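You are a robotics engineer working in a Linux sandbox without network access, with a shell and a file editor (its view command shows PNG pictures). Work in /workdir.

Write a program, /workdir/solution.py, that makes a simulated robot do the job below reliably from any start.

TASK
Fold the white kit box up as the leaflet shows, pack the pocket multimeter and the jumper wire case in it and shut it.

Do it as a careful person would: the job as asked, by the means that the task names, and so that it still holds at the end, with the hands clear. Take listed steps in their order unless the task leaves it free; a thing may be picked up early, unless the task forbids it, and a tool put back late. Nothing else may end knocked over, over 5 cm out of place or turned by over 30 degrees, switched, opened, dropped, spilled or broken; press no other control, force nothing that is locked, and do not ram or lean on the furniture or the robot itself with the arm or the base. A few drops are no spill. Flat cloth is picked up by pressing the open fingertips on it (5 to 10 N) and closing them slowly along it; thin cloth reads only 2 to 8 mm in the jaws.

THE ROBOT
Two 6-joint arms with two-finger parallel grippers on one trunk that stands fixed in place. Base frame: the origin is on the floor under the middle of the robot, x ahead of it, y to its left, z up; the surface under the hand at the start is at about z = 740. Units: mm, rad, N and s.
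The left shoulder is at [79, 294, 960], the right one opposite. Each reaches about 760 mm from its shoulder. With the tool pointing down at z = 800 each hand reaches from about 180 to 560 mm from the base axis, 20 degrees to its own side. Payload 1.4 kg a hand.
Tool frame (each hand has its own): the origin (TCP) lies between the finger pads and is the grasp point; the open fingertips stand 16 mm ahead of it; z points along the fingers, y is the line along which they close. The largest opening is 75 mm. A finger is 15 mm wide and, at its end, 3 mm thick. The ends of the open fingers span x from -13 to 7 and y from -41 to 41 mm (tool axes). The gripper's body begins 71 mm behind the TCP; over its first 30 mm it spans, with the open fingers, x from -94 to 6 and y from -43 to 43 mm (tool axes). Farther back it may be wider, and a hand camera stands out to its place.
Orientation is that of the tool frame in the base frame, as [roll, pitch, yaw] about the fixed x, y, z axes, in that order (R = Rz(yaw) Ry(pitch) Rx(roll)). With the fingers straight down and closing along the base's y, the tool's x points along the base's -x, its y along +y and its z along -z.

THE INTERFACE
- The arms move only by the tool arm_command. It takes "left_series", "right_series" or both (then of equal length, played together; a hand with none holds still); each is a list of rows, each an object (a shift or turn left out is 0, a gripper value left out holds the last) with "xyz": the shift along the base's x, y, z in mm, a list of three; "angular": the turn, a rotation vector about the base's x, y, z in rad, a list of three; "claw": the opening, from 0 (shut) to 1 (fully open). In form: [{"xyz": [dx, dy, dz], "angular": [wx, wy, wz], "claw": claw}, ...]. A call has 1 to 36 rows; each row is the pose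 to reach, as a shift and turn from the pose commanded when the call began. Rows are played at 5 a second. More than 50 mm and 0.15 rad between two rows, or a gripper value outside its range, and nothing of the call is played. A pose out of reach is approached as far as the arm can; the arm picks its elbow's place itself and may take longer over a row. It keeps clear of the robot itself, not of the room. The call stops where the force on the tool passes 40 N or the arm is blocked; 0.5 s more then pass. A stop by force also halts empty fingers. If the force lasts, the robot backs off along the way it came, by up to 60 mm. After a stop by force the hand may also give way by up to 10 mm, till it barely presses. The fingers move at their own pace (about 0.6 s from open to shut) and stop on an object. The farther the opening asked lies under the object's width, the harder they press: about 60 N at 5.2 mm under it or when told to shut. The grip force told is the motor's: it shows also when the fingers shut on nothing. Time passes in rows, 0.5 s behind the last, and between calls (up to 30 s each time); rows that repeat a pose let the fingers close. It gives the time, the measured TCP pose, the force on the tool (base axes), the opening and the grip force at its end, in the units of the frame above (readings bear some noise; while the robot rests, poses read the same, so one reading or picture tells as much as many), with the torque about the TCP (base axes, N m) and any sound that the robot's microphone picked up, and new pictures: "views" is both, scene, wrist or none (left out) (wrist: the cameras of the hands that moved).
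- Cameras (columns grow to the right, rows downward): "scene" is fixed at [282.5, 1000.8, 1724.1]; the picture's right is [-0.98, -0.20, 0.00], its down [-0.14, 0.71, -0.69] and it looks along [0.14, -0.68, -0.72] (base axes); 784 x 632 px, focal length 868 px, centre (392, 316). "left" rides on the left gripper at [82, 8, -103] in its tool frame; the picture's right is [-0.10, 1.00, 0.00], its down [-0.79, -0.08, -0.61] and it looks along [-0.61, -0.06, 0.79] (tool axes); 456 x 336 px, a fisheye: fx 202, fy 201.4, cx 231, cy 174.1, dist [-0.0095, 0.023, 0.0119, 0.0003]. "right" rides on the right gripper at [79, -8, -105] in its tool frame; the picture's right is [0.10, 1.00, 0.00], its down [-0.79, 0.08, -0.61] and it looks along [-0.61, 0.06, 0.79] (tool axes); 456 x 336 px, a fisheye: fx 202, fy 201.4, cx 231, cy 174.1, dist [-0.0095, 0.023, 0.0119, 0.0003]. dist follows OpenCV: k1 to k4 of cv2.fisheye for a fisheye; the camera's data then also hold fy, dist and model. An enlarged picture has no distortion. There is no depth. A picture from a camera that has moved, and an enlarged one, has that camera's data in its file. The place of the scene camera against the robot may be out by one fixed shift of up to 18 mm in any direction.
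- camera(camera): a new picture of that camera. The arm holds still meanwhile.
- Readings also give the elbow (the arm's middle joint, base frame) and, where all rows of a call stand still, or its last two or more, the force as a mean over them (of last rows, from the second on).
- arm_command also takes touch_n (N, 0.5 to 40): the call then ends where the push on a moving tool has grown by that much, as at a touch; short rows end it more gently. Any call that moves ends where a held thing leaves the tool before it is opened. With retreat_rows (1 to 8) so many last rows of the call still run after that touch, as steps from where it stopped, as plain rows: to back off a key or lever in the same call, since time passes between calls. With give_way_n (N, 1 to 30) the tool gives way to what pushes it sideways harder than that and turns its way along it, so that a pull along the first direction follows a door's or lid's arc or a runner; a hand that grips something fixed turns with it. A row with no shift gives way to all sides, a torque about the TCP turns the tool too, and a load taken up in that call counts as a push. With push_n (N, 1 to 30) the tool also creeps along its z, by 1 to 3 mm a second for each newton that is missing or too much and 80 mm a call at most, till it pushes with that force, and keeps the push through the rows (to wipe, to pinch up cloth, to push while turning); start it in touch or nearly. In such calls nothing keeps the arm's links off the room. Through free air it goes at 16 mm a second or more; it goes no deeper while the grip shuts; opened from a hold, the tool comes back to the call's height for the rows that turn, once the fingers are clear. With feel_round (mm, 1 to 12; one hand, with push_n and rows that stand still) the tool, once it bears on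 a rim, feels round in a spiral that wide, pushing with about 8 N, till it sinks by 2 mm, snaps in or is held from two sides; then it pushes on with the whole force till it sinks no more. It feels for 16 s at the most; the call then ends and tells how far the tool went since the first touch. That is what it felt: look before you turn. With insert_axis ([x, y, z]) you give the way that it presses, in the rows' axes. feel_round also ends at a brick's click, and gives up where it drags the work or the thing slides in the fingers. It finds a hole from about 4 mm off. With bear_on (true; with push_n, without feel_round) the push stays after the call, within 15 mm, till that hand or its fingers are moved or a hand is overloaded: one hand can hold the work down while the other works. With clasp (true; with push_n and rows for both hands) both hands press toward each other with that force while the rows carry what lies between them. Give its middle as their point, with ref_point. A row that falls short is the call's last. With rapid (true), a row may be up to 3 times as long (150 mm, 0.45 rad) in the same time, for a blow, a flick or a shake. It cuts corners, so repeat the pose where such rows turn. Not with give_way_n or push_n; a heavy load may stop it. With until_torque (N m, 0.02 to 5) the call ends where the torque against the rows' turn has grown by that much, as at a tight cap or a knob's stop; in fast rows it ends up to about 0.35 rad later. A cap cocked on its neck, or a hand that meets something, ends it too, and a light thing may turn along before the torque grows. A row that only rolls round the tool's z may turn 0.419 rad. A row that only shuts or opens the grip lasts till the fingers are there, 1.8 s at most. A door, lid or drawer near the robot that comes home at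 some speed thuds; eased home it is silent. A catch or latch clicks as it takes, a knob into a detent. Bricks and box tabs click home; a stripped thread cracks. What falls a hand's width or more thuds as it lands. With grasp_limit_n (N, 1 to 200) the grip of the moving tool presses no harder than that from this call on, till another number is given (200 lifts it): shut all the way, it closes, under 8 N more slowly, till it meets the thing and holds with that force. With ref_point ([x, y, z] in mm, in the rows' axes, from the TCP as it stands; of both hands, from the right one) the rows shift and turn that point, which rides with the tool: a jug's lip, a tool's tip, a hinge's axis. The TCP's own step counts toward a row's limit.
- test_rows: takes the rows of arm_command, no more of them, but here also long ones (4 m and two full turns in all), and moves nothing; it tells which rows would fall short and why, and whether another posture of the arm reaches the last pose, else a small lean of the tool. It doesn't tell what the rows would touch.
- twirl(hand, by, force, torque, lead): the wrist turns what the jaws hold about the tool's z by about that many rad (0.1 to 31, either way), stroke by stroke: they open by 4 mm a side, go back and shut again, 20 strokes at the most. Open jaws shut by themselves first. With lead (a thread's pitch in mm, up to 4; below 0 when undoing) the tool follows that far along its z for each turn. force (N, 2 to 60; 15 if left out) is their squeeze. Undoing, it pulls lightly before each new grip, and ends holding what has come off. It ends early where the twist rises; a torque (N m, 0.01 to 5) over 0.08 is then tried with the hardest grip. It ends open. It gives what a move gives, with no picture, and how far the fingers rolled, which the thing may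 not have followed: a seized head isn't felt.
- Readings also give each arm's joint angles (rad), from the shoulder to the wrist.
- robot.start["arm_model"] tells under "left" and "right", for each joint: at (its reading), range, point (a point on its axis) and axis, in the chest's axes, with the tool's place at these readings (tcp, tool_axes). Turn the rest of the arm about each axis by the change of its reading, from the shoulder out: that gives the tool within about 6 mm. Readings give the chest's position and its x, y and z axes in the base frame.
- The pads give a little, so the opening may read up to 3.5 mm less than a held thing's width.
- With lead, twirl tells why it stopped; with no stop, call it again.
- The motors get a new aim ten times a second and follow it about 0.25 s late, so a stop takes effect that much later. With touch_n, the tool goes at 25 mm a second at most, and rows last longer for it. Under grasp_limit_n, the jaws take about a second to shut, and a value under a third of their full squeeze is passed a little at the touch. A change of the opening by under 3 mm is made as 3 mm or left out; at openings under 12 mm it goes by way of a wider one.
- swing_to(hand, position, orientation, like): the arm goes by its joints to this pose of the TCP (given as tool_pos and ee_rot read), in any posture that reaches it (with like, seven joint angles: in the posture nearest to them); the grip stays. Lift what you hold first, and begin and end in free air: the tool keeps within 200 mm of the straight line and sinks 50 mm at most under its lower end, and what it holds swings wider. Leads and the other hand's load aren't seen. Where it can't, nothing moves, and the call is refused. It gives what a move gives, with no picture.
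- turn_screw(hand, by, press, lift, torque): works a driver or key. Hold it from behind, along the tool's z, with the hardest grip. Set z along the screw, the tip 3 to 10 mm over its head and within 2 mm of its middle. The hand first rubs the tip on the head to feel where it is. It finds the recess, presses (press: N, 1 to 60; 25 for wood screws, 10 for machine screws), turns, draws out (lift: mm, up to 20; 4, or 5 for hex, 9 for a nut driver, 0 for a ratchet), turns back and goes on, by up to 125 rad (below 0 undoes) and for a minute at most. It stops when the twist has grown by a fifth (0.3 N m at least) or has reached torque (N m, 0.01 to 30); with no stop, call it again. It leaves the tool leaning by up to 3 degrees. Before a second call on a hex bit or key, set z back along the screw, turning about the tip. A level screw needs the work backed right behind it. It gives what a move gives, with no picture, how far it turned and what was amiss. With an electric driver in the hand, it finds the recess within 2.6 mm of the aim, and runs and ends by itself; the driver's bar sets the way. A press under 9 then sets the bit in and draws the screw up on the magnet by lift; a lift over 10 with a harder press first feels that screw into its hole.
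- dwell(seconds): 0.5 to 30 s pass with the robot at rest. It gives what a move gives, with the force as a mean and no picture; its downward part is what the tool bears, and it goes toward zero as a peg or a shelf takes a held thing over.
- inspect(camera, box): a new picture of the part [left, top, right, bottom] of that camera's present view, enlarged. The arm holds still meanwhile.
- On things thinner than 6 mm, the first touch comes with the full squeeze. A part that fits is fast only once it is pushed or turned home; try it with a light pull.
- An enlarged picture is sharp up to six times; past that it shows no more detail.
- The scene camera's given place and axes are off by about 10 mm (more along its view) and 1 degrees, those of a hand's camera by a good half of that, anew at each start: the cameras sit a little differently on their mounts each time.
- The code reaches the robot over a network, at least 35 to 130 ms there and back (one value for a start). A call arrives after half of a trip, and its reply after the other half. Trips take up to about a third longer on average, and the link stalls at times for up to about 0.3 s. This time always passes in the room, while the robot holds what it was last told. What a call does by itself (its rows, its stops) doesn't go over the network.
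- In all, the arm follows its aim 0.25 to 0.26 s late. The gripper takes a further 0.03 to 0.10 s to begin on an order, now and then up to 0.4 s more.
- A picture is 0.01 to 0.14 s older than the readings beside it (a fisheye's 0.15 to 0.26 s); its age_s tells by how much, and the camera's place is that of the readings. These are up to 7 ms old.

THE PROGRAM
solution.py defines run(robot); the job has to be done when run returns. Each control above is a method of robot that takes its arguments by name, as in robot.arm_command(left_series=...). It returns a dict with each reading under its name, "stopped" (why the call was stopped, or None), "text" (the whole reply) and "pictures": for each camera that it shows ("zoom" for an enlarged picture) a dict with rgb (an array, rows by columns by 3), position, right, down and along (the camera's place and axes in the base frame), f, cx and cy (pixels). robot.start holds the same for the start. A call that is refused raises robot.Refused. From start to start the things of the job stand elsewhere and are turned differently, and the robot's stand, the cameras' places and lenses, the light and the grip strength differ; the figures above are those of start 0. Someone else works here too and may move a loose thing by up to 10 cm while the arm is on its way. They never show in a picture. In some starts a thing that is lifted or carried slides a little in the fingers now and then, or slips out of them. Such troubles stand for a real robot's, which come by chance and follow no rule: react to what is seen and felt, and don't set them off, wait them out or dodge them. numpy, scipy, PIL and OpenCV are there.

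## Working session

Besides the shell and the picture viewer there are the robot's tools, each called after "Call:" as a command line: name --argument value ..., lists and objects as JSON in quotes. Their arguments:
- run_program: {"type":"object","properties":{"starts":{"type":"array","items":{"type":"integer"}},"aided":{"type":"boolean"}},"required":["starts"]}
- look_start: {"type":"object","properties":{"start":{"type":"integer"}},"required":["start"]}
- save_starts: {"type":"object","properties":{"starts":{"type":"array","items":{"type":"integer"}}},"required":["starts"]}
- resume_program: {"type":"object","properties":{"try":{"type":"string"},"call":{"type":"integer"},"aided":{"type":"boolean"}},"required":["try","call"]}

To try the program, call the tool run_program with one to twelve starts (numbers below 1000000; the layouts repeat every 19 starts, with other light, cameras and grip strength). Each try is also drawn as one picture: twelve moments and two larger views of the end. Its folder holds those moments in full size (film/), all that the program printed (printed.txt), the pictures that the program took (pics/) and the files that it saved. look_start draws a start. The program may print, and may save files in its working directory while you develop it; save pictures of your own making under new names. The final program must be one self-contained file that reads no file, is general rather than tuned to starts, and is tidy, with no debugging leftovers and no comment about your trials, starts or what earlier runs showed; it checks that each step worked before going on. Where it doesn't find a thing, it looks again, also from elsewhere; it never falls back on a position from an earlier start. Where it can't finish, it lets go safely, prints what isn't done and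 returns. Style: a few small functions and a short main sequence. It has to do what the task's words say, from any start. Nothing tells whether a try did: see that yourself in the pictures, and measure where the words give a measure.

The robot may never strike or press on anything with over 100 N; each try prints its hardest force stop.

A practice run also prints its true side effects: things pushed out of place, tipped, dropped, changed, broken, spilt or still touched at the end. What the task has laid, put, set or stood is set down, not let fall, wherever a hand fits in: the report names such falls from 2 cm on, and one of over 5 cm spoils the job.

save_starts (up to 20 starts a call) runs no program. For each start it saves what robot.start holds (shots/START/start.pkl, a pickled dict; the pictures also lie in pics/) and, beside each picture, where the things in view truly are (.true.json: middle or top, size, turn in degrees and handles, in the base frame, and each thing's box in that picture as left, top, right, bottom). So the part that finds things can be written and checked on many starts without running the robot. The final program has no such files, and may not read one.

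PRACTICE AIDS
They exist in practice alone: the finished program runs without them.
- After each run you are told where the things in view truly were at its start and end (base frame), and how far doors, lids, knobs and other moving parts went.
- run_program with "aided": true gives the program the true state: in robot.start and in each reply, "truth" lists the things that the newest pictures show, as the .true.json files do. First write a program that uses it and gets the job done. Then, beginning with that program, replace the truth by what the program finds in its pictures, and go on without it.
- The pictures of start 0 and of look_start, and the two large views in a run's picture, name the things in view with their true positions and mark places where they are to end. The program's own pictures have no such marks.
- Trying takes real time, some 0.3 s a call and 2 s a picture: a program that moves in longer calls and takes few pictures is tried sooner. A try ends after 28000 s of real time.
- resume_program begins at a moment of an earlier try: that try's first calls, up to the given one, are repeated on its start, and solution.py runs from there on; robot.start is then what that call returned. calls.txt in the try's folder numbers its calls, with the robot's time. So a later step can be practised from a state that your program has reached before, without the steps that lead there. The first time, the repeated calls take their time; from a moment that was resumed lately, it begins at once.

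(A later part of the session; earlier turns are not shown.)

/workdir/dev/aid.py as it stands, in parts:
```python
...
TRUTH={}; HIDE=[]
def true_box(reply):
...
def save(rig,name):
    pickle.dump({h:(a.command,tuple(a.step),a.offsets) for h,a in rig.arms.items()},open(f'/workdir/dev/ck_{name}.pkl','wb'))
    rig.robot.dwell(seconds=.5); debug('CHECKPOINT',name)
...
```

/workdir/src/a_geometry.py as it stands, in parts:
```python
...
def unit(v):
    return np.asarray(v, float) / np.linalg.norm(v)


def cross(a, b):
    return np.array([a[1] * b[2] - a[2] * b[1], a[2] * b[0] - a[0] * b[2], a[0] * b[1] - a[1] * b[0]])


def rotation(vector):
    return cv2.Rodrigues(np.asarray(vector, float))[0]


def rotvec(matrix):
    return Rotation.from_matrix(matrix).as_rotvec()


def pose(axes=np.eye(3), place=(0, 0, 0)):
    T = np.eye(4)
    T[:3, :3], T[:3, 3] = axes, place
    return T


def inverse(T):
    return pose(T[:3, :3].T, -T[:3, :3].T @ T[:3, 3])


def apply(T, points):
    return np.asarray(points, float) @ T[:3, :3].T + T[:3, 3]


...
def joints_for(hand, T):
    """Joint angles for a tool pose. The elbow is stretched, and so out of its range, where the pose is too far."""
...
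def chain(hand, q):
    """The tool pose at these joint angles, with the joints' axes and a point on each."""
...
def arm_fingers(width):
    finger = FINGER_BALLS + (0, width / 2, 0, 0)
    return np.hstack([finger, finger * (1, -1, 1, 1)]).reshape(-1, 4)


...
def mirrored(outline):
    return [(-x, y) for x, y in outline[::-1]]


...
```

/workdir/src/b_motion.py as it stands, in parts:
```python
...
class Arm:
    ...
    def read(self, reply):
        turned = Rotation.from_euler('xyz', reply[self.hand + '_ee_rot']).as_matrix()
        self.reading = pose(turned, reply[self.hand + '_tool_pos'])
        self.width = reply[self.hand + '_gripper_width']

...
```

View /workdir/m.png

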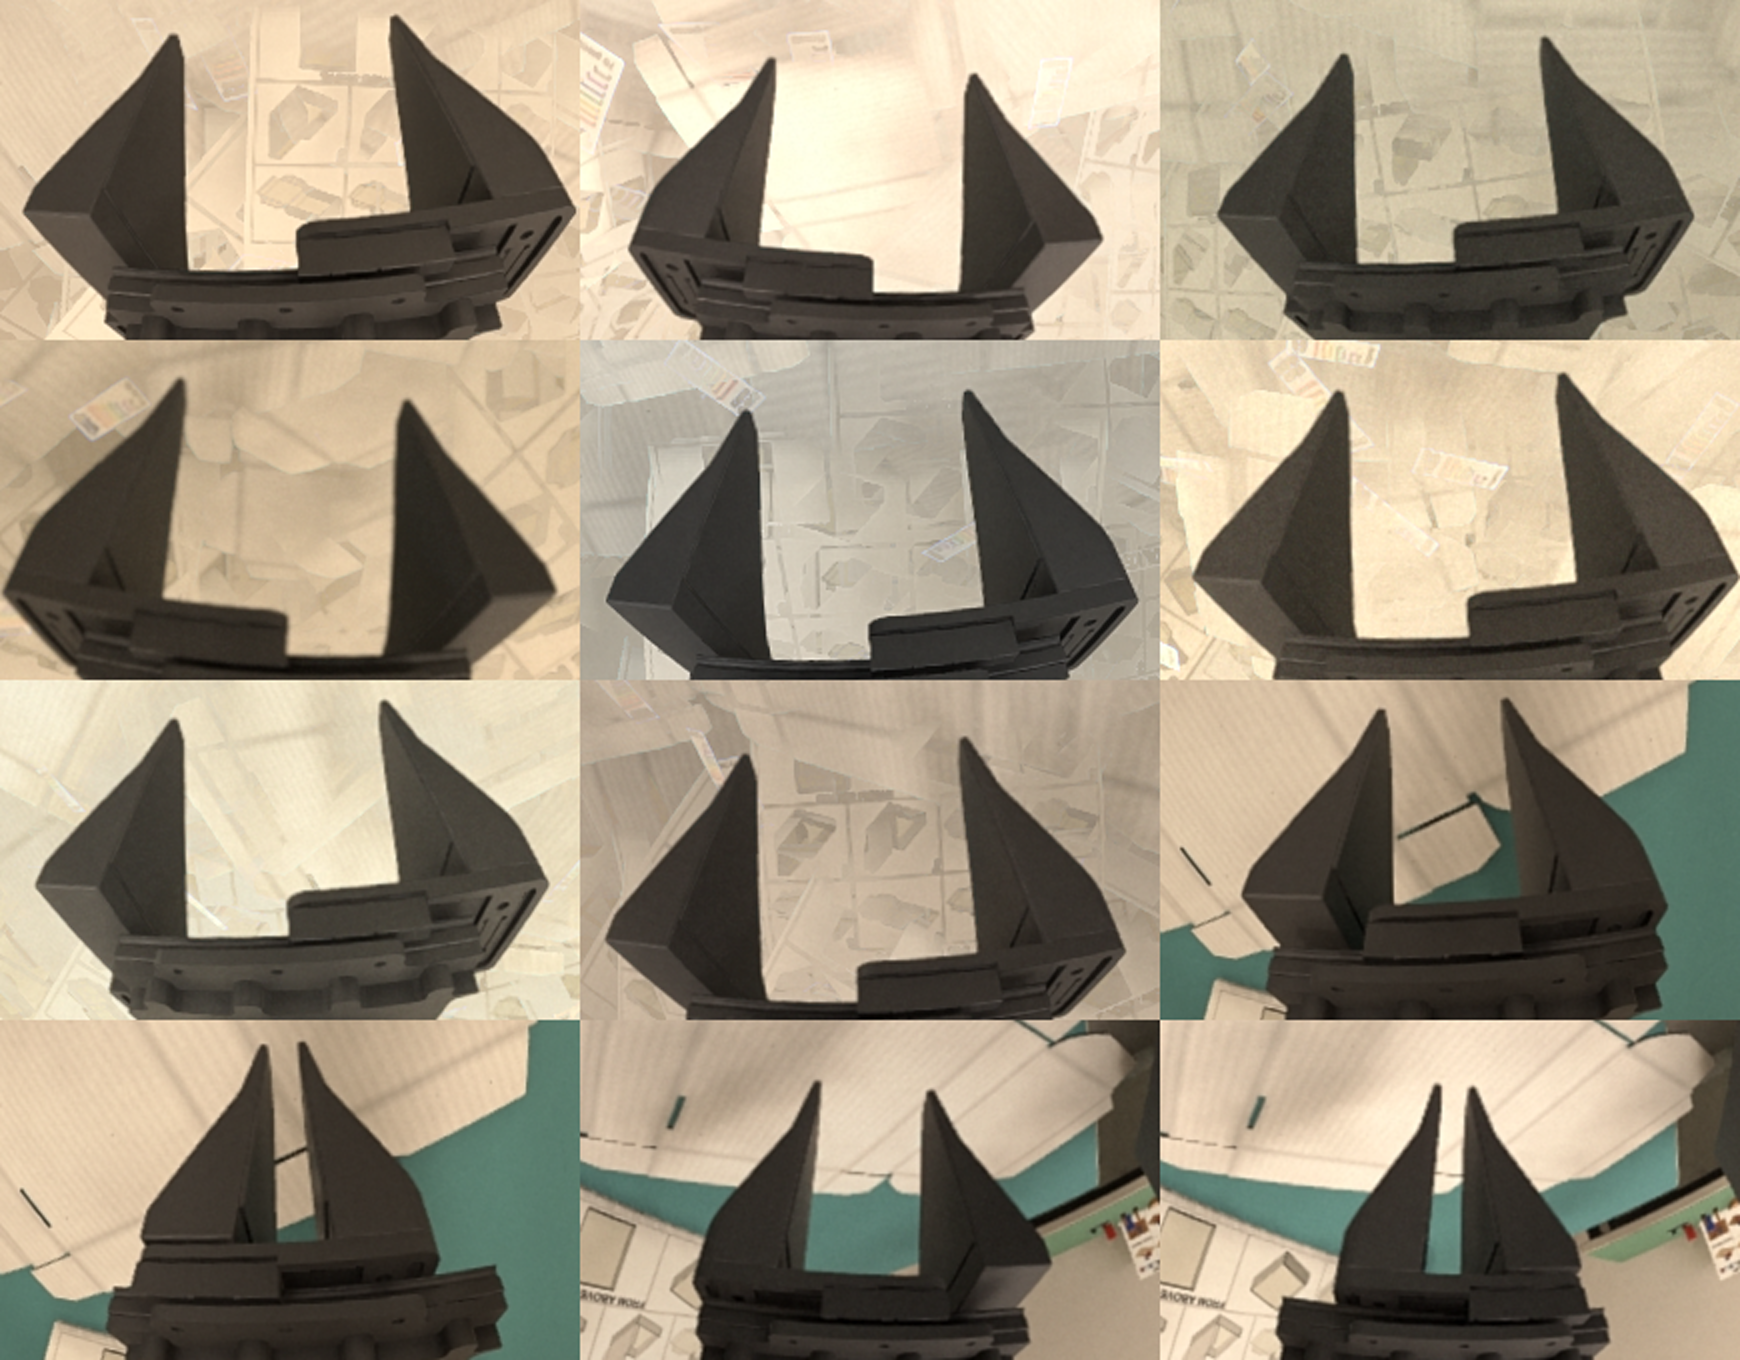

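```bash
cd /workdir && cat > src/c_vision.py <<'E'


# ---------------------------------------------------------------- seeing

class Picture:
    """What a hand's fisheye camera shows. Its frame is where the camera is taken to be."""

    def __init__(self, data):
        self.rgb = cv2.GaussianBlur(data['rgb'].astype('f4'), (0, 0), 0.6)
        self.focal, self.centre = np.array([data['f'], data['fy']]), np.array([data['cx'], data['cy']]) - 0.5
        self.distortion = np.r_[data['dist'][::-1], 1]
        self.frame = pose(Rotation.from_matrix(np.array([data[k] for k in ('right', 'down', 'along')]).T).as_matrix(),
                          data['position'])

    def pixels(self, points, frame=None):
        local = apply(inverse(self.frame if frame is None else frame), points)
        radius = np.hypot(local[..., :1], local[..., 1:2]) + 1e-9
        angle = np.minimum(np.arctan2(radius, local[..., 2:]), 1.5)
        return self.centre + self.focal * local[..., :2] / radius * angle * np.polyval(self.distortion, angle ** 2)

    def colours(self, pixels):
        """Red, green and blue at these pixels; black outside the picture."""
        rgb = cv2.remap(self.rgb, pixels.astype('f4'), None, cv2.INTER_LINEAR)
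        return np.moveaxis(rgb, -1, 0) * (np.linalg.norm((pixels - self.centre) / self.focal, axis=-1) < 1.1)


def drawn_blank():
    """The flat blank at two cells a mm: each cell holds the number of its panel, or 0."""
    sheet = np.zeros((1100, 700), np.uint8)
    shapes = [(panel.outline, k + 1) for k, panel in enumerate(PANELS.values())] + [(SLOT, 0), (mirrored(SLOT), 0)]
    for outline, number in shapes:
        cv2.fillPoly(sheet, [np.int32((np.array(outline) + SHEET_CORNER) * 32)], number, shift=4)
    return sheet


def blank_edges(spacing=5):
    """Points along the panels' outlines, on both faces: the panel's number, the point, the way along and the way out."""
    edges = []
    shapes = [(panel.outline, k, 1) for k, panel in enumerate(PANELS.values())] + [(SLOT, 0, -1), (mirrored(SLOT), 0, -1)]
    for outline, number, sense in shapes:
        sense *= np.sign(cv2.contourArea(np.float32(outline), True))
        for a, b in zip(np.array(outline), np.roll(outline, -1, 0)):
            length, along = np.linalg.norm(b - a), np.r_[unit(b - a), 0]
            for distance in np.arange((length / 2 - 2) % spacing + 2, length - 2, spacing):
                edges += [(number, np.r_[a, z] + distance * along, along, sense * cross(along, Z)) for z in (0, CARD)]
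    return map(np.array, zip(*edges))


SHEET_CORNER = np.array([175, 210])
SHEET = drawn_blank()
EDGE_PANELS, EDGE_POINTS, EDGE_WAYS, EDGE_NORMALS = blank_edges()


def covered(box, eye, points):
    """Whether the box lies on the lines of sight from the eye through these points."""
    hit = np.zeros(points.shape[:-1], bool)
    for number, frame in enumerate(box.frames.values(), 1):
        start, ways = apply(inverse(frame), eye), (points - eye) @ frame[:3, :3]
        for height in (0, CARD / 2, CARD):
            far = (height - start[2]) / (ways[..., 2] + 1e-9)
            cells = np.clip((start[:2] + far[..., None] * ways[..., :2] + SHEET_CORNER) * 2 + 0.5, 0, (699, 1099)).astype(int)
            hit |= (SHEET[cells[..., 1], cells[..., 0]] == number) & (far > 0)
    return hit


def hidden(balls, eye, points):
    """Whether any of the balls stands between the eye and these points."""
    far, centres = np.linalg.norm(points - eye, axis=-1, keepdims=True), balls[:, :3] - eye
    depth = (points - eye) / far @ centres.T
    return (((centres ** 2).sum(1) - depth ** 2 < balls[:, 3] ** 2) & (depth > 0) & (depth < far + balls[:, 3])).any(-1)


def on_box(box, panels, points):
    frames = np.array(list(box.frames.values()))[panels]
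    return np.einsum('nij,nj->ni', frames[:, :3, :3], points) + frames[:, :3, 3]


def outline(box, eye, balls):
    """Points on the box's outline as the eye sees it: their panels, their places on these, and 1 mm outside them."""
    points, ways, normals, faces = (on_box(box, EDGE_PANELS, EDGE_POINTS + v) for v in (
        0, EDGE_WAYS, EDGE_NORMALS, (EDGE_POINTS - CARD / 2) * Z / (CARD / 2)))
    outward = np.cross(points - eye, ways - points)
    squareness = np.linalg.norm(outward, axis=1) / np.linalg.norm(points - eye, axis=1)
    outward /= np.linalg.norm(outward, axis=1, keepdims=True)
    lean = [((v - points) * outward).sum(1) for v in (normals, faces)]
    outward *= np.sign(lean[0] + lean[1])[:, None]
    keep = np.flatnonzero((lean[0] * lean[1] > 0) & (squareness > 0.3))
    around = points[keep] + np.array([0.7, 2.5, 4])[:, None, None] * outward[keep]
    keep = keep[~covered(box, eye, around).any(0) & ~hidden(balls, eye, around[1])]
    return EDGE_PANELS[keep], EDGE_POINTS[keep], points[keep], points[keep] + ways[keep] - points[keep], outward[keep]
E
cat > dev/t.py <<'E'
exec(open('/workdir/dev/aid.py').read())
np.set_printoptions(precision=2)
for n in range(10):
    D=pickle.load(open(f'/workdir/runs/076_start{n}/data.pkl','rb'))
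    TRUTH.clear(); box=true_box(dict(truth=[t for d in D for t in d['truth']]))
    for h in HANDS:
        S=[d for d in D if d['cam']==h][:5]
        card=[];tab=[]
        for d in S:
            p=Picture(d['pic'])
            g=np.mgrid[-60:60:10,-120:250:10].transpose(1,2,0); P=apply(box.frame,np.dstack([g,0*g[...,0]]))
            px=p.pixels(P); c=p.colours(px); ok=(c.sum(0)>0)&(px[...,1]<130)&(px[...,1]>1); card.append(c[:,ok])
            g=np.mgrid[240:480:10,-330:500:10].transpose(1,2,0); P=np.dstack([g,0*g[...,0]+740.]); L=apply(inverse(box.frame),P)
            px=p.pixels(P); c=p.colours(px); ok=(c.sum(0)>0)&(px[...,1]<130)&(px[...,1]>1)&((abs(L[...,0])>180)|(L[...,1]<-220)|(L[...,1]>360)); tab.append(c[:,ok])
        out=[]
        for c in (np.hstack(card),np.hstack(tab)):
            r,g,b=c; out+= [np.median(c,1).astype(int),np.percentile((g-r)/(g+r),[10,50,90]),np.percentile((b-g)/(g+b),[50])]
        print(n,h[0],*out)
E
python dev/t.py
```

```text
0 l [222 197 166] [-0.06 -0.06 -0.05] [-0.08] [ 83 113 100] [-0.04  0.16  0.16] [-0.06]
0 r [253 231 204] [-0.05 -0.04 -0.02] [-0.06] [ 90 123 112] [-0.    0.16  0.17] [-0.04]
1 l [175 164 140] [-0.04 -0.03 -0.03] [-0.08] [ 71 102  90] [0.05 0.19 0.2 ] [-0.06]
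1 r [186 165 136] [-0.06 -0.06 -0.06] [-0.1] [67 91 78] [-0.04  0.16  0.17] [-0.08]
2 l [176 168 153] [-0.03 -0.02 -0.02] [-0.05] [63 96 93] [0.06 0.21 0.21] [-0.02]
2 r [187 175 161] [-0.04 -0.03 -0.03] [-0.04] [65 95 92] [-0.01  0.19  0.2 ] [-0.02]
3 l [243 221 185] [-0.05 -0.05 -0.04] [-0.09] [ 91 121 105] [-0.07  0.16  0.18] [-0.07]
3 r [246 226 189] [-0.05 -0.04 -0.03] [-0.09] [ 89 112  96] [-0.06  0.17  0.18] [-0.07]
4 l [226 214 184] [-0.03 -0.03 -0.02] [-0.07] [ 87 110  96] [-0.05  0.17  0.2 ] [-0.07]
4 r [254 248 214] [-0.04 -0.01 -0.  ] [-0.07] [107 134 115] [-0.06  0.17  0.18] [-0.07]
5 l [162 146 128] [-0.05 -0.05 -0.05] [-0.07] [60 85 78] [0.16 0.17 0.18] [-0.05]
5 r [187 173 152] [-0.04 -0.04 -0.04] [-0.06] [62 89 81] [0.15 0.18 0.19] [-0.04]
6 l [182 166 143] [-0.05 -0.04 -0.04] [-0.08] [65 94 85] [0.16 0.18 0.19] [-0.05]
6 r [188 170 147] [-0.05 -0.05 -0.05] [-0.07] [67 93 84] [0.14 0.17 0.18] [-0.05]
7 l [192 178 154] [-0.04 -0.04 -0.03] [-0.07] [ 82 120 108] [0.18 0.19 0.19] [-0.05]
7 r [254 234 199] [-0.07 -0.04 -0.  ] [-0.08] [109 145 127] [0.13 0.15 0.15] [-0.06]
8 l [201 185 162] [-0.04 -0.04 -0.04] [-0.07] [ 69 100  91] [0.01 0.18 0.19] [-0.05]
8 r [188 175 153] [-0.04 -0.04 -0.03] [-0.07] [62 88 80] [0.17 0.18 0.19] [-0.05]
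9 l [245 237 207] [-0.02 -0.02 -0.01] [-0.07] [ 95 139 125] [0.18 0.19 0.2 ] [-0.05]
9 r [241 224 194] [-0.04 -0.04 -0.03] [-0.07] [ 86 121 108] [0.17 0.18 0.18] [-0.06]
```

```bash
cd /workdir && python - <<'E'
s=open('src/c_vision.py').read()
s=s.replace("""    return EDGE_PANELS[keep], EDGE_POINTS[keep], points[keep], points[keep] + ways[keep] - points[keep], outward[keep]
""","""    return keep, points[keep], ways[keep] - points[keep], outward[keep]


def greenness(red, green, blue):
    \"\"\"1 on the table, 0 on anything grey or white.\"\"\"
    return np.clip(((green - red) / (green + red + 1) - 0.03) / 0.08, 0, 1) * (blue < 1.25 * green)


def across(picture, points, ways, outward):
    \"\"\"Where points on an edge fall in the picture, and the outward direction there, square to the edge.\"\"\"
    pixels = picture.pixels(points)
    normals = (picture.pixels(points + ways) - pixels) @ [[0, -1], [1, 0]]
    normals *= np.sign(((picture.pixels(points + outward) - pixels) * normals).sum(1, keepdims=True))
    return pixels, normals / np.linalg.norm(normals, axis=1, keepdims=True)


def card_edges(picture, pixels, normals, reach):
    \"\"\"How far out along each normal the card gives way to the table, in pixels; not a number where it doesn't.\"\"\"
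    places = np.arange(-reach - 4, reach + 4.1, 0.5)
    red, green, blue = picture.colours(pixels[:, None] + places[:, None] * normals[:, None])
    table = greenness(red, green, blue)
    card = (1 - table) * (red > 0.5 * picture.table_level)
    inside, outside = (cv2.blur(share.astype('f4'), (4, 1)) for share in (card, table))
    likely = np.roll(inside, 3, 1) * np.roll(outside, -4, 1) * (np.abs(places) <= reach)
    fall = np.maximum(np.roll(red, 1, 1) - np.roll(red, -1, 1), 0) * (likely > 0.5)
    rows, best = np.arange(len(red)), np.argmax(fall / (1 + (places / reach) ** 2), 1)
    before, peak, after = (np.roll(red, 1 - k, 1)[rows, best] - np.roll(red, -1 - k, 1)[rows, best] for k in (-1, 0, 1))
    fine = np.clip((before - after) / np.minimum(before - 2 * peak + after, -1e-6) / 4, -0.5, 0.5)
    return np.where(fall[rows, best] > 4, places[best] + fine, np.nan)
""")
s=s.replace("""                          data['position'])
""","""                          data['position'])
        self.table_level = np.median(np.r_[self.rgb[greenness(*self.rgb.T).T > 0.9, 1], 90])
""")
open('src/c_vision.py','w').write(s)
E
cat > dev/views.py <<'E'
# per-view camera poses from the flat blank, with the true box pose
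exec(open('/workdir/dev/aid.py').read())
import sys,time
np.set_printoptions(precision=2)
def delta(x): return pose(rotation(x[:3]),x[3:])
def fitview(p,box,balls,reaches=(30,20,10,5,3,2)):
    for R in reaches:
        k,P,W,O=outline(box,p.frame[:3,3],balls)
        px,n=across(p,P,W,O); ok=(px>0).all(1)&(px<(456,336)).all(1)
        if ok.sum()<20: return None
        P,px,n=P[ok],px[ok],n[ok]; k=k[ok]
        e=card_edges(p,px,n,R); g=np.isfinite(e)
        if g.sum()<20: return None
        T=p.frame
        f=lambda x:((p.pixels(P[g],T@delta(x))-px[g])*n[g]).sum(1)-e[g]
        r=least_squares(lambda x:np.r_[f(x),x[:3]*3,x[3:]*.01],np.zeros(6),loss='cauchy',f_scale=max(.4,R/6),x_scale=[.01]*3+[1]*3)
        p.frame=T@delta(r.x)
    res=f(r.x); i=abs(res)<1
    J=np.stack([(f(r.x+d)-res)[i]/1e-4 for d in np.eye(6)*1e-4],1)
    return dict(n=len(e),inl=i.sum(),res=res,J=J,k=k[g],px=px[g],scale=np.linalg.norm(p.pixels(P[g]+O[ok][g])-p.pixels(P[g]),axis=1))
if __name__=='__main__':
  out=[]
  for n in range(10):
    D=pickle.load(open(f'/workdir/runs/076_start{n}/data.pkl','rb'))
    TRUTH.clear(); box=true_box(dict(truth=[t for d in D for t in d['truth']]))
    for h in HANDS:
        S=[d for d in D if d['cam']==h]; corr=np.eye(4); line=[]
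        for rep in range(2):
          got=[];line=[]
          for d in S:
            p=Picture(d['pic']); a=Arm(h,d['reply']); given=p.frame
            balls=np.vstack([arm_fingers(a.width),HAND_BALLS]); 
            p.frame=given@corr; T=p.frame@inverse(given)@a.reading
            balls[:,:3]=apply(T,balls[:,:3]); balls[:,3]+=4
            f=fitview(p,box,balls,(30,30,20,10,5,3,2))
            if f and f['inl']>.55*f['n'] and f['inl']>40:
                got.append(dict(start=n,hand=h,given=given,cam=p.frame,reading=a.reading,width=a.width,box=box.frame,q=np.array(d['reply'][h+'_joint angles'])[[0,1,3,4,5,6]],**f))
                line.append(f"{f['inl']}/{f['n']}:{np.median(abs(f['res'])):.2f}")
            else: line.append('--')
          E=np.array([np.r_[rotvec(M[:3,:3]),M[:3,3]] for g in got for M in [inverse(g['given'])@g['cam']]]); corr=delta(np.median(E,0))
        out+=got
        if n<4: print(n,h[0],' '.join(line))
  pickle.dump(out,open('/workdir/dev/views.pkl','wb')); print(len(out))
E
time python dev/views.py
```

```text
0 l 194/219:0.15 133/160:0.13 153/217:0.11 117/151:0.11 88/156:0.09 94/102:0.11 115/174:0.09 109/119:0.13 89/119:0.07 93/97:0.09 95/128:0.16 183/204:0.15 182/207:0.11 172/203:0.11
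0 r 155/177:0.12 93/106:0.06 172/233:0.10 110/141:0.17 127/144:0.11 172/228:0.10 100/104:0.11 98/164:0.07 -- 116/143:0.16 169/227:0.09 168/227:0.10 169/225:0.11
1 l 155/167:0.13 126/135:0.14 165/225:0.13 112/180:0.24 130/151:0.20 116/120:0.14 123/200:0.22 98/100:0.11 98/108:0.11 68/113:0.20 101/107:0.20 132/134:0.12 128/131:0.12 137/147:0.14
1 r 124/142:0.16 -- 141/233:0.13 134/234:0.16 127/154:0.16 134/150:0.17 94/102:0.19 110/169:0.16 65/110:0.10 98/107:0.13 119/145:0.15 108/138:0.18 99/133:0.09
2 l 190/216:0.14 134/161:0.14 144/157:0.12 131/140:0.10 135/143:0.17 86/91:0.08 159/174:0.19 108/114:0.20 103/122:0.11 85/93:0.15 104/117:0.19 176/211:0.20 181/218:0.21 181/218:0.19
2 r 128/169:0.13 67/78:0.09 146/161:0.16 117/181:0.19 134/158:0.15 142/148:0.10 89/92:0.12 181/205:0.16 135/160:0.13 103/117:0.18 177/185:0.14 171/183:0.16 172/181:0.11
3 l 206/219:0.15 252/266:0.12 194/214:0.11 87/142:0.14 208/213:0.13 92/128:0.12 129/143:0.17 223/242:0.13 71/95:0.06 104/123:0.14 191/213:0.14 156/164:0.12 171/173:0.13 171/177:0.14
3 r -- -- 199/229:0.10 129/175:0.11 41/48:0.07 198/212:0.10 -- -- -- 75/79:0.08 180/191:0.08 130/135:0.08 104/123:0.10
244
real	0m42.503s
user	0m42.609s
sys	0m0.088s
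```

```bash
cd /workdir && cat > dev/handeye.py <<'E'
exec(open('/workdir/dev/views.py').read().split("if __name__")[0])
V=pickle.load(open('/workdir/dev/views.pkl','rb'))
NOM={h:None for h in HANDS}
def torques(h,q):
    T,ax,pt=chain(h,q)
    ms=[((pt[1]+pt[2])/2,1.0,1),((pt[2]+pt[3])/2,.9,2),(pt[3],.35,2),(pt[4],.35,3),(apply(T,(-44.5,0,-150)),.3,4),(apply(T,(-44.5,0,-80)),.55,5),(apply(T,(80,0,-115)),.08,5)]
    return np.array([sum(np.cross(ax[j],c-pt[j])@(-9.81*m*Z) for c,m,l in ms if l>=j) for j in range(6)])/1000
for v in V:
    v['qq']=joints_for(v['hand'],v['reading']); v['tau']=torques(v['hand'],v['qq'])
    v['mount0']=inverse(chain(v['hand'],v['qq'])[0])@v['given']
    v['cov']=np.linalg.inv(v['J'].T@v['J']/len(v['J'])*20/.3**2)
groups=sorted({(v['start'],v['hand']) for v in V})
def jac(h,q,M):
    C=chain(h,q)[0]@M
    return np.stack([(lambda D:np.r_[rotvec(D[:3,:3]),D[:3,3]])(inverse(C)@chain(h,q+d)[0]@M)/1e-4 for d in np.eye(6)*1e-4],1)
def solve(g,sag,slack,prior=None):
    S=[v for v in V if (v['start'],v['hand'])==g]; h=g[1]
    M0=pose(Rotation.from_matrix([v['mount0'][:3,:3] for v in S]).mean().as_matrix(),np.mean([v['mount0'][:3,3] for v in S],0))
    for v in S:
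        v['Jq']=jac(h,v['qq'],M0); v['C']=v['cov']+v['Jq']@np.diag(slack**2)@v['Jq'].T+np.diag([.001**2]*3+[.3**2]*3); v['W']=np.linalg.inv(np.linalg.cholesky(v['C']))
    def err(x,v):
        D=inverse(chain(h,v['qq']+x[:6]+sag(v))[0]@M0@delta(x[6:12]))@v['cam']; return np.r_[rotvec(D[:3,:3]),D[:3,3]]
    r=least_squares(lambda x:np.r_[np.concatenate([v['W']@err(x,v) for v in S]),x[:6]/.05,x[6:9]/.012,x[9:]/6],np.zeros(12),x_scale=[.01]*9+[1]*3,loss='soft_l1',f_scale=2)
    for v in S:
        v['e']=err(r.x,v); v['slack']=np.diag(slack**2)@v['Jq'].T@np.linalg.solve(v['C'],v['e']); v['mount']=M0@delta(r.x[6:12]); v['x']=r.x
        v['tcp']=(v['cam']@inverse(v['mount']))[:3,3]-chain(h,v['qq']+r.x[:6]+sag(v))[0][:3,3]
    return r
if __name__=='__main__':
    slack=np.radians([.2,.2,.2,.4,.4,.4])
    for g in groups:
        r=solve(g,lambda v:0,slack); S=[v for v in V if (v['start'],v['hand'])==g]
        print(g,len(S),round(r.cost,1),np.degrees(r.x[:6]),np.degrees(r.x[6:9]),r.x[9:],'tcp rms',np.sqrt(np.mean([v['tcp']**2 for v in S],0)))
    from PIL import Image,ImageDraw
    im=Image.new('RGB',(1500,600),'white'); d=ImageDraw.Draw(im)
    for j in range(6):
        t=np.array([v['tau'][j] for v in V]); s=np.degrees([v['slack'][j] for v in V]); print(j,t.min().round(2),t.max().round(2),s.std().round(2))
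        if j==0: t=np.array([v['qq'][0] for v in V])
        for a,b,v in zip(t,s,V):
            x=j%3*500+20+460*(a-t.min())/(np.ptp(t)+1e-9); y=j//3*300+150-b*120; d.ellipse([x-2,y-2,x+2,y+2],fill='red' if v['hand']=='left' else 'blue')
        d.line([j%3*500,j//3*300+150,j%3*500+490,j//3*300+150],fill='black')
    im.save('/workdir/m.png')
E
time python dev/handeye.py
```

```text
(0, 'left') 14 42.6 [ 0.52 -1.56  2.24 -2.68  0.4  -0.56] [-0.3  -0.05 -0.01] [0.45 9.35 3.21] tcp rms [2.07 2.07 2.68]
(0, 'right') 12 22.4 [-0.15  1.37 -1.07  1.4   1.42 -0.58] [0.67 0.2  0.3 ] [ -5.11  -3.79 -11.99] tcp rms [2.55 2.96 2.15]
(1, 'left') 14 34.6 [-0.39  0.68 -1.12  1.94  0.47  0.76] [-0.09 -0.12 -0.08] [ -1.94  -0.38 -10.69] tcp rms [3.4  1.97 1.17]
(1, 'right') 12 29.9 [ 0.73  0.23  0.74 -1.13  1.72  1.32] [-0.13 -0.72 -0.3 ] [-3.11 -0.53  3.81] tcp rms [2.31 1.36 0.95]
(2, 'left') 14 69.4 [ 0.83 -1.84  3.33 -4.4   0.39 -1.36] [-0.39  0.55  0.45] [ 1.59 -3.65  0.4 ] tcp rms [3.72 1.63 2.37]
(2, 'right') 13 33.5 [-0.76  1.44 -0.47  1.37  0.79  0.68] [-0.28  0.26  0.2 ] [ 1.41  2.23 -3.07] tcp rms [3.72 3.32 2.13]
(3, 'left') 14 19.9 [ 0.33  0.47 -0.03 -0.19  1.75  1.75] [-0.39 -0.05 -0.07] [-2.59  0.31  2.25] tcp rms [1.41 1.52 1.08]
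(3, 'right') 8 15.0 [ 1.56 -1.79  3.55 -4.83  2.13  5.25] [-0.09 -0.04  0.29] [-1.2   0.3   8.47] tcp rms [2.27 1.95 1.69]
(4, 'left') 14 44.2 [ 0.24  2.03 -1.96  2.06  0.72 -3.92] [-0.14 -0.14  0.08] [ 1.57  6.84 -5.87] tcp rms [2.43 2.95 1.78]
(4, 'right') 13 19.1 [-0.08 -0.58  1.64 -1.53 -0.76 -1.35] [0.33 0.18 0.14] [-2.33 -3.77 -4.45] tcp rms [1.39 1.47 1.55]
(5, 'left') 9 13.8 [-0.1  -0.04  0.55 -1.05 -0.97 -3.23] [-0.34 -0.18 -0.1 ] [ 4.84 -7.76 -0.07] tcp rms [1.68 0.91 1.44]
(5, 'right') 11 46.5 [-1.56  1.47 -0.32  1.99  0.02  2.63] [ 0.3  -0.14  0.03] [ 0.86  8.17 -2.11] tcp rms [3.29 3.7  2.28]
(6, 'left') 14 72.0 [-0.11  1.88 -2.18  2.87  1.55 -0.52] [-0.18 -0.44 -0.17] [-3.48  0.69 -4.27] tcp rms [3.51 3.47 2.24]
(6, 'right') 10 26.5 [-1.05  2.69 -2.69  2.92  0.98  0.63] [ 0.05 -0.16  0.05] [-4.   -3.66 16.11] tcp rms [2.11 1.24 1.3 ]
(7, 'left') 12 77.3 [ 0.6  -2.53  4.53 -5.94  0.45  2.07] [-0.14 -0.25 -0.31] [-0.69  1.23  2.25] tcp rms [7.18 4.07 3.88]
(7, 'right') 11 24.1 [ 0.07 -0.05  1.19 -1.4  -0.17 -0.96] [-0.11 -0.24 -0.18] [-2.26  3.2   3.13] tcp rms [2.17 1.32 1.28]
(8, 'left') 14 40.4 [-0.43  1.22 -1.13  1.25 -0.46 -4.26] [0.38 0.15 0.15] [ 6.76 -7.2  -1.22] tcp rms [1.89 3.   1.4 ]
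(8, 'right') 10 32.2 [ 1.86 -1.03  1.9  -3.46  1.38 -1.81] [-0.35  0.3   0.32] [-6.62 -4.19 -4.39] tcp rms [1.94 1.25 1.23]
(9, 'left') 12 49.5 [-0.47  2.28 -2.06  2.29  1.84  3.3 ] [ 0.08  0.06 -0.4 ] [  6.86   6.63 -16.47] tcp rms [2.16 3.61 1.98]
(9, 'right') 13 28.1 [-0.37 -0.93  1.9  -1.95 -2.17 -0.82] [-0.96  0.12 -0.14] [ 5.03 -2.59  2.77] tcp rms [1.17 1.22 2.68]
0 0.0 0.0 0.21
1 5.62 10.61 0.15
2 3.35 5.66 0.14
3 -0.6 0.65 0.28
4 -0.17 0.43 0.37
5 -0.06 0.03 0.24
real	0m3.631s
user	0m3.761s
sys	0m0.060s
```

View /workdir/m.png

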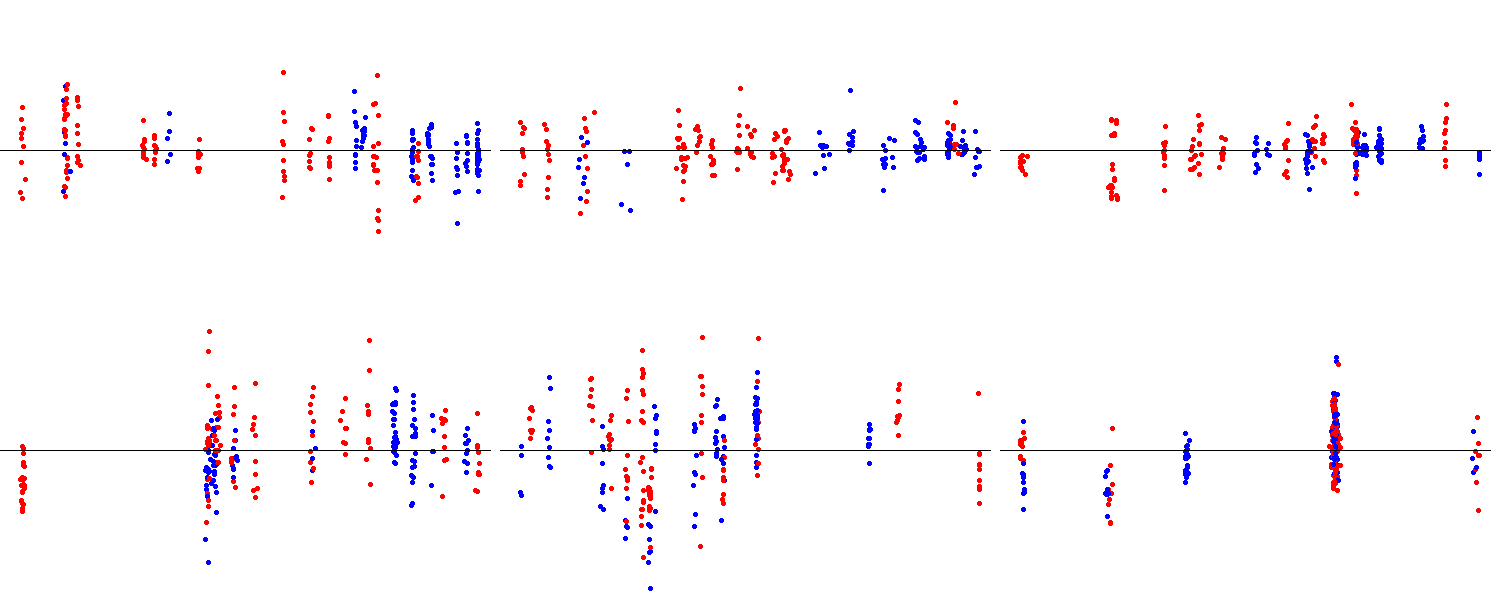

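```bash
cd /workdir && cat >> src/c_vision.py <<'E'


def finger_marks(pictures):
    """The pixels of the open fingers' tips and outer corners: they stay dark while the background changes."""
    brightest = cv2.resize(np.max([picture.rgb[:300, :, 1] for picture in pictures], 0), None, fx=4, fy=4)
    finger, around = np.percentile(brightest[560:, 320:1520], (15, 75))
    parts = cv2.connectedComponents(np.uint8(brightest < 0.6 * finger + 0.4 * around))[1]
    pixels = (np.argwhere(parts == parts[-1, 920])[:, ::-1] - 1.5) / 4
    marks = []
    for side in (-1, 1):
        half = pixels[side * (pixels[:, 0] - 231) > 0]
        for way in ((0, -1), (side, 0)):
            marks.append(half[half @ way > (half @ way).max() - 1.5].mean(0))
    return np.array(marks)
E
cat > dev/t.py <<'E'
exec(open('/workdir/dev/handeye.py').read().split("if __name__")[0])
slack=np.radians([.2,.2,.2,.4,.4,.4]); G=[]
for g in groups:
    r=solve(g,lambda v:0,slack); S=[v for v in V if (v['start'],v['hand'])==g]
    D=[d for d in pickle.load(open(f'/workdir/runs/076_start{g[0]}/data.pkl','rb')) if d['cam']==g[1]]
    P=[Picture(d['pic']) for d in D[:-2]]; m=finger_marks(P); m5=finger_marks(P[:5])
    M0=S[0]['mount']@inverse(delta(r.x[6:12]))
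    G.append(dict(g=g,p=P[0],m=m,M0=M0,x=r.x[6:12],H=np.linalg.inv(np.linalg.inv(r.jac.T@r.jac)[6:,6:]),w=np.mean([d['reply'][g[1]+'_gripper_width'] for d in D[:-2]])))
    print(g,m.ravel().round(1),abs(m5-m).max().round(1),M0[:3,3],G[-1]['w'].round(1))
def marks(y): return np.array([(y[0],-y[1],y[2]),(y[3],-y[4],y[5]),(y[0],y[1],y[2]),(y[3],y[4],y[5])])
def res(z,raw=False):
    out=[]
    for k,g in enumerate(G):
        x=z[6+6*k:12+6*k]; e=(g['p'].pixels(marks(z[:6]),g['M0']@delta(x))-g['m']).ravel()
        out+=[e/.4,np.linalg.cholesky(g['H']).T@(x-g['x'])/1.5]
        if raw: print(g['g'],abs(e).max().round(2),np.degrees(x[:3]),x[3:],'vs handeye',np.degrees((x-g['x'])[:3]),(x-g['x'])[3:])
    return np.concatenate(out)
r=least_squares(res,np.r_[5,39,16,5,60,-55,np.concatenate([g['x'] for g in G])],x_scale=np.r_[[1]*6,([.01]*3+[1]*3)*len(G)],loss='soft_l1')
res(r.x,True); print(r.x[:6],np.sqrt(np.diag(np.linalg.inv(r.jac.T@r.jac)))[:6])
pickle.dump({g['g']:g['M0']@delta(r.x[6+6*k:12+6*k]) for k,g in enumerate(G)},open('/workdir/dev/mounts.pkl','wb'))
E
time python dev/t.py
```

```text
Traceback (most recent call last):
  File "/workdir/dev/t.py", line 1, in <module>
    exec(open('/workdir/dev/handeye.py').read().split("if __name__")[0])
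    ~~~~^^^^^^^^^^^^^^^^^^^^^^^^^^^^^^^^^^^^^^^^^^^^^^^^^^^^^^^^^^^^^^^^
  File "<string>", line 1
    exec(open('/workdir/dev/views.py').read().split("
                                                    ^
SyntaxError: unterminated string literal (detected at line 1)

real	0m0.030s
user	0m0.021s
sys	0m0.009s
```

```bash
cd /workdir && sed -i 's/split("if __name__")/split("\\nif __name__")/' dev/t.py dev/handeye.py && time python dev/t.py
```

```text
(0, 'left') [176.2 147.9 102.4 234.7 287.3 138.4 376.3 234.9] 0.3 [  81.86    7.43 -103.14] 75.0
(0, 'right') [185.2 159.4 115.  253.5 286.6 167.4 349.6 248.3] 0.3 [  79.95   -7.71 -104.46] 75.0
(1, 'left') [181.4 157.6 119.4 236.5 282.2 149.2 355.3 237.5] 0.1 [  78.83    8.03 -105.13] 75.0
(1, 'right') [179.5 150.1  92.4 254.9 293.2 160.9 366.1 254.2] 0.4 [  78.85   -8.16 -104.42] 75.0
(2, 'left') [172.6 165.7 103.7 259.  283.8 155.7 367.4 259.2] 0.2 [  79.39    7.36 -104.93] 74.9
(2, 'right') [174.3 148.1  93.2 246.9 282.8 157.4 351.6 244.6] 0.1 [  79.66   -7.68 -104.58] 74.9
(3, 'left') [178.8 156.  107.  247.6 291.  147.1 377.6 247.8] 0.5 [  78.69    7.77 -104.99] 74.9
(3, 'right') [173.5 145.6  81.9 253.  290.1 155.4 368.3 249.2] 0.3 [  79.08   -8.19 -104.56] 74.9
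(4, 'left') [176.3 150.1 108.7 231.5 281.9 140.9 362.6 231.4] 1.0 [  79.58    7.37 -104.86] 75.2
(4, 'right') [178.6 156.1 102.9 252.9 283.9 164.4 350.1 248.3] 0.2 [  79.7    -7.62 -104.54] 75.2
(5, 'left') [172.2 167.4 103.7 258.2 281.9 159.4 361.  264.4] 0.3 [  79.74    7.23 -104.86] 75.0
(5, 'right') [177.2 143.9  93.2 239.9 286.5 153.6 357.1 239.6] 0.1 [  79.89   -7.77 -104.48] 75.0
(6, 'left') [182.1 157.6 115.9 242.6 288.2 148.4 368.3 242.6] 0.2 [  79.9     7.71 -105.02] 74.9
(6, 'right') [172.4 152.6  71.9 277.6 232.2 293.4 234.  296.8] 31.0 [  79.5    -7.08 -104.16] 74.9
(7, 'left') [176.9 156.6 102.2 247.8 290.5 148.6 378.6 251.8] 0.5 [  79.6     7.94 -105.02] 75.0
(7, 'right') [177.1 143.7  88.9 245.  289.5 154.1 363.5 244.4] 0.1 [  79.22   -7.3  -104.39] 75.0
(8, 'left') [165.9 169.6  97.2 257.9 273.7 160.2 350.8 264.9] 0.2 [  79.04    8.3  -105.05] 75.0
(8, 'right') [182.  155.1 106.7 254.2 288.4 162.4 356.1 247.4] 0.2 [  78.65   -7.93 -104.35] 75.0
(9, 'left') [172.7 151.1 108.4 225.6 272.3 142.4 342.9 228.7] 0.2 [  79.08    7.31 -104.45] 75.1
(9, 'right') [165.3 147.4  78.  247.4 277.  157.7 345.9 250.8] 0.3 [  79.83   -7.72 -104.49] 75.1
(0, 'left') 4.95 [ 0.58 -4.79 -0.82] [-0.14  5.98 -0.07] vs handeye [ 0.88 -4.74 -0.82] [-0.59 -3.37 -3.28]
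(0, 'right') 1.14 [0.22 5.88 1.32] [-3.04 -1.86 -6.1 ] vs handeye [-0.45  5.69  1.03] [2.06 1.94 5.89]
(1, 'left') 4.67 [-0.49 -3.57 -0.74] [-1.99 -0.64 -7.41] vs handeye [-0.4  -3.46 -0.66] [-0.06 -0.26  3.28]
(1, 'right') 0.7 [0.14 4.55 0.63] [-0.61 -0.89  0.44] vs handeye [0.27 5.27 0.93] [ 2.49 -0.36 -3.37]
(2, 'left') 0.75 [-0.62 -5.14 -0.19] [ 1.07 -2.83 -0.18] vs handeye [-0.23 -5.68 -0.64] [-0.52  0.83 -0.57]
(2, 'right') 0.94 [-0.36  6.76  0.83] [-1.28  0.18 -1.96] vs handeye [-0.08  6.5   0.64] [-2.7  -2.05  1.1 ]
(3, 'left') 0.99 [ 0.09 -6.03 -0.8 ] [-0.55 -0.29 -0.39] vs handeye [ 0.48 -5.97 -0.73] [ 2.04 -0.61 -2.64]
(3, 'right') 0.82 [0.99 5.64 1.38] [-0.37  1.08  2.26] vs handeye [1.08 5.68 1.09] [ 0.83  0.78 -6.21]
(4, 'left') 5.68 [-0.19 -3.85 -0.71] [-0.31  2.3  -3.66] vs handeye [-0.05 -3.71 -0.78] [-1.88 -4.54  2.21]
(4, 'right') 1.15 [0.06 6.02 1.19] [-1.65 -1.38 -3.88] vs handeye [-0.26  5.83  1.06] [0.67 2.39 0.57]
(5, 'left') 1.05 [-1.14 -5.56 -1.08] [ 2.05 -3.8  -0.62] vs handeye [-0.8  -5.38 -0.98] [-2.79  3.96 -0.55]
(5, 'right') 2.26 [0.81 5.52 0.83] [-0.88  2.61 -1.53] vs handeye [0.51 5.66 0.8 ] [-1.74 -5.56  0.58]
(6, 'left') 2.41 [-0.22 -6.59 -0.4 ] [ 0.32  0.36 -2.98] vs handeye [-0.04 -6.14 -0.23] [ 3.8  -0.34  1.29]
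(6, 'right') 82.61 [ -0.46  56.64 -37.16] [-34.82   2.54  15.62] vs handeye [ -0.51  56.79 -37.22] [-30.82   6.2   -0.49]
(7, 'left') 1.49 [ 0.59 -5.98 -1.39] [-0.3   0.55  1.14] vs handeye [ 0.73 -5.74 -1.08] [ 0.39 -0.68 -1.12]
(7, 'right') 0.68 [0.81 5.76 0.86] [-1.79  1.82  0.11] vs handeye [0.92 6.01 1.04] [ 0.47 -1.38 -3.02]
(8, 'left') 3.76 [ 0.37 -3.42 -1.79] [ 1.02 -3.76 -2.02] vs handeye [-0.01 -3.57 -1.94] [-5.74  3.43 -0.79]
(8, 'right') 0.71 [-0.61  5.4   1.84] [-1.64 -2.27 -3.91] vs handeye [-0.26  5.1   1.52] [4.98 1.92 0.48]
(9, 'left') 2.8 [-0.21 -2.53 -2.37] [ 0.73  2.52 -8.48] vs handeye [-0.29 -2.59 -1.97] [-6.13 -4.12  7.99]
(9, 'right') 1.19 [-0.85  6.88 -0.23] [ 0.92 -0.17 -0.3 ] vs handeye [ 0.1   6.76 -0.09] [-4.1   2.42 -3.08]
[ 53.47  14.73 -61.79  46.2   28.95 -87.69] [1.45 0.77 2.31 1.76 1.47 1.06]
real	0m14.608s
user	0m23.849s
sys	0m0.267s
```

```bash
cd /workdir && python - <<'E'
s=open('dev/t.py').read()
s=s.replace("    G.append(","    if g==(6,'right'): cv2.imwrite('/workdir/m.png',cv2.resize(np.max([p.rgb for p in P],0).astype('u1')[...,::-1],None,fx=2,fy=2)); continue\n    G.append(")
s=s.replace("    print(g,m.ravel()","    if g[0]<2: print(np.std([v['mount0'][:3,3] for v in S],0),np.degrees(np.std([rotvec(v['mount0'][:3,:3]@M0[:3,:3].T) for v in S],0)))\n    if 0: print(g,m.ravel()")
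s=s.replace("    return np.concatenate(out)","    return np.r_[np.concatenate(out),(z[1]-39)/.1]")
open('dev/t.py','w').write(s)
E
time python dev/t.py
```

```text
[0.48 0.36 0.27] [0.06 0.04 0.04]
[0.2  0.46 0.28] [0.06 0.06 0.04]
[0.44 0.48 0.2 ] [0.04 0.05 0.03]
[0.38 0.26 0.21] [0.06 0.05 0.04]
(0, 'left') 10.27 [-0.26 -1.23 -0.71] [2.58 9.96 3.27] vs handeye [ 0.04 -1.17 -0.71] [2.13 0.62 0.06]
(0, 'right') 2.97 [0.62 0.95 2.35] [ -6.9   -4.21 -15.42] vs handeye [-0.05  0.75  2.06] [-1.8  -0.42 -3.43]
(1, 'left') 7.67 [-0.27 -0.05 -1.  ] [ -1.58   0.83 -16.42] vs handeye [-0.18  0.06 -0.92] [ 0.36  1.21 -5.73]
(1, 'right') 2.08 [-0.31  3.2   0.98] [-11.99  -1.53   5.46] vs handeye [-0.18  3.92  1.28] [-8.89 -0.99  1.65]
(2, 'left') 6.4 [-0.38 -0.69 -0.38] [ 3.89 -5.03  1.17] vs handeye [ 0.01 -1.24 -0.83] [ 2.3  -1.38  0.77]
(2, 'right') 6.23 [-0.44  1.11  0.84] [-1.62  0.95 -3.16] vs handeye [-0.16  0.85  0.64] [-3.04 -1.28 -0.09]
(3, 'left') 7.73 [-0.38 -0.7  -0.53] [-1.77  0.39  2.6 ] vs handeye [ 0.01 -0.64 -0.46] [0.82 0.07 0.34]
(3, 'right') 3.31 [-0.28  2.85  1.8 ] [-7.62  1.76 10.09] vs handeye [-0.18  2.89  1.51] [-6.42  1.46  1.62]
(4, 'left') 10.02 [-0.26 -0.08 -0.57] [ 1.59  6.7  -6.75] vs handeye [-0.12  0.05 -0.65] [ 0.02 -0.14 -0.88]
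(4, 'right') 6.47 [ 0.31 -0.1   1.54] [-0.75 -2.86 -8.66] vs handeye [-0.01 -0.28  1.4 ] [ 1.57  0.92 -4.21]
(5, 'left') 1.06 [-0.7  -4.78 -1.31] [15.58 -8.14  0.76] vs handeye [-0.36 -4.6  -1.21] [10.74 -0.38  0.83]
(5, 'right') 5.03 [0.33 3.49 0.83] [-10.18   5.94  -0.88] vs handeye [0.03 3.63 0.8 ] [-11.05  -2.23   1.23]
(6, 'left') 7.47 [-0.37 -1.71 -0.28] [ 0.88  1.22 -6.03] vs handeye [-0.19 -1.26 -0.1 ] [ 4.36  0.53 -1.76]
(7, 'left') 5.58 [-0.27 -3.53 -1.37] [6.36 0.52 6.21] vs handeye [-0.13 -3.28 -1.06] [ 7.04 -0.71  3.96]
(7, 'right') 4.15 [-0.32  2.82  1.04] [-9.59  3.41  4.32] vs handeye [-0.21  3.07  1.22] [-7.33  0.21  1.19]
(8, 'left') 5.63 [ 0.42  0.42 -2.02] [ 6.79 -7.1  -3.77] vs handeye [ 0.04  0.26 -2.17] [ 0.03  0.09 -2.55]
(8, 'right') 2.41 [-1.06  3.1   2.15] [-11.72  -5.41  -6.11] vs handeye [-0.71  2.8   1.83] [-5.1  -1.22 -1.71]
(9, 'left') 6.3 [-0.02  1.14 -2.44] [  3.99   7.52 -19.15] vs handeye [-0.1   1.08 -2.03] [-2.87  0.89 -2.68]
(9, 'right') 8.14 [-1.21  1.35 -0.44] [ 3.57 -1.12  2.66] vs handeye [-0.25  1.23 -0.3 ] [-1.45  1.48 -0.11]
[  6.25  38.89  11.66 -13.44  76.76 -57.6 ] [0.6  0.18 0.81 1.65 1.26 1.01]
real	0m7.437s
user	0m9.716s
sys	0m0.220s
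```

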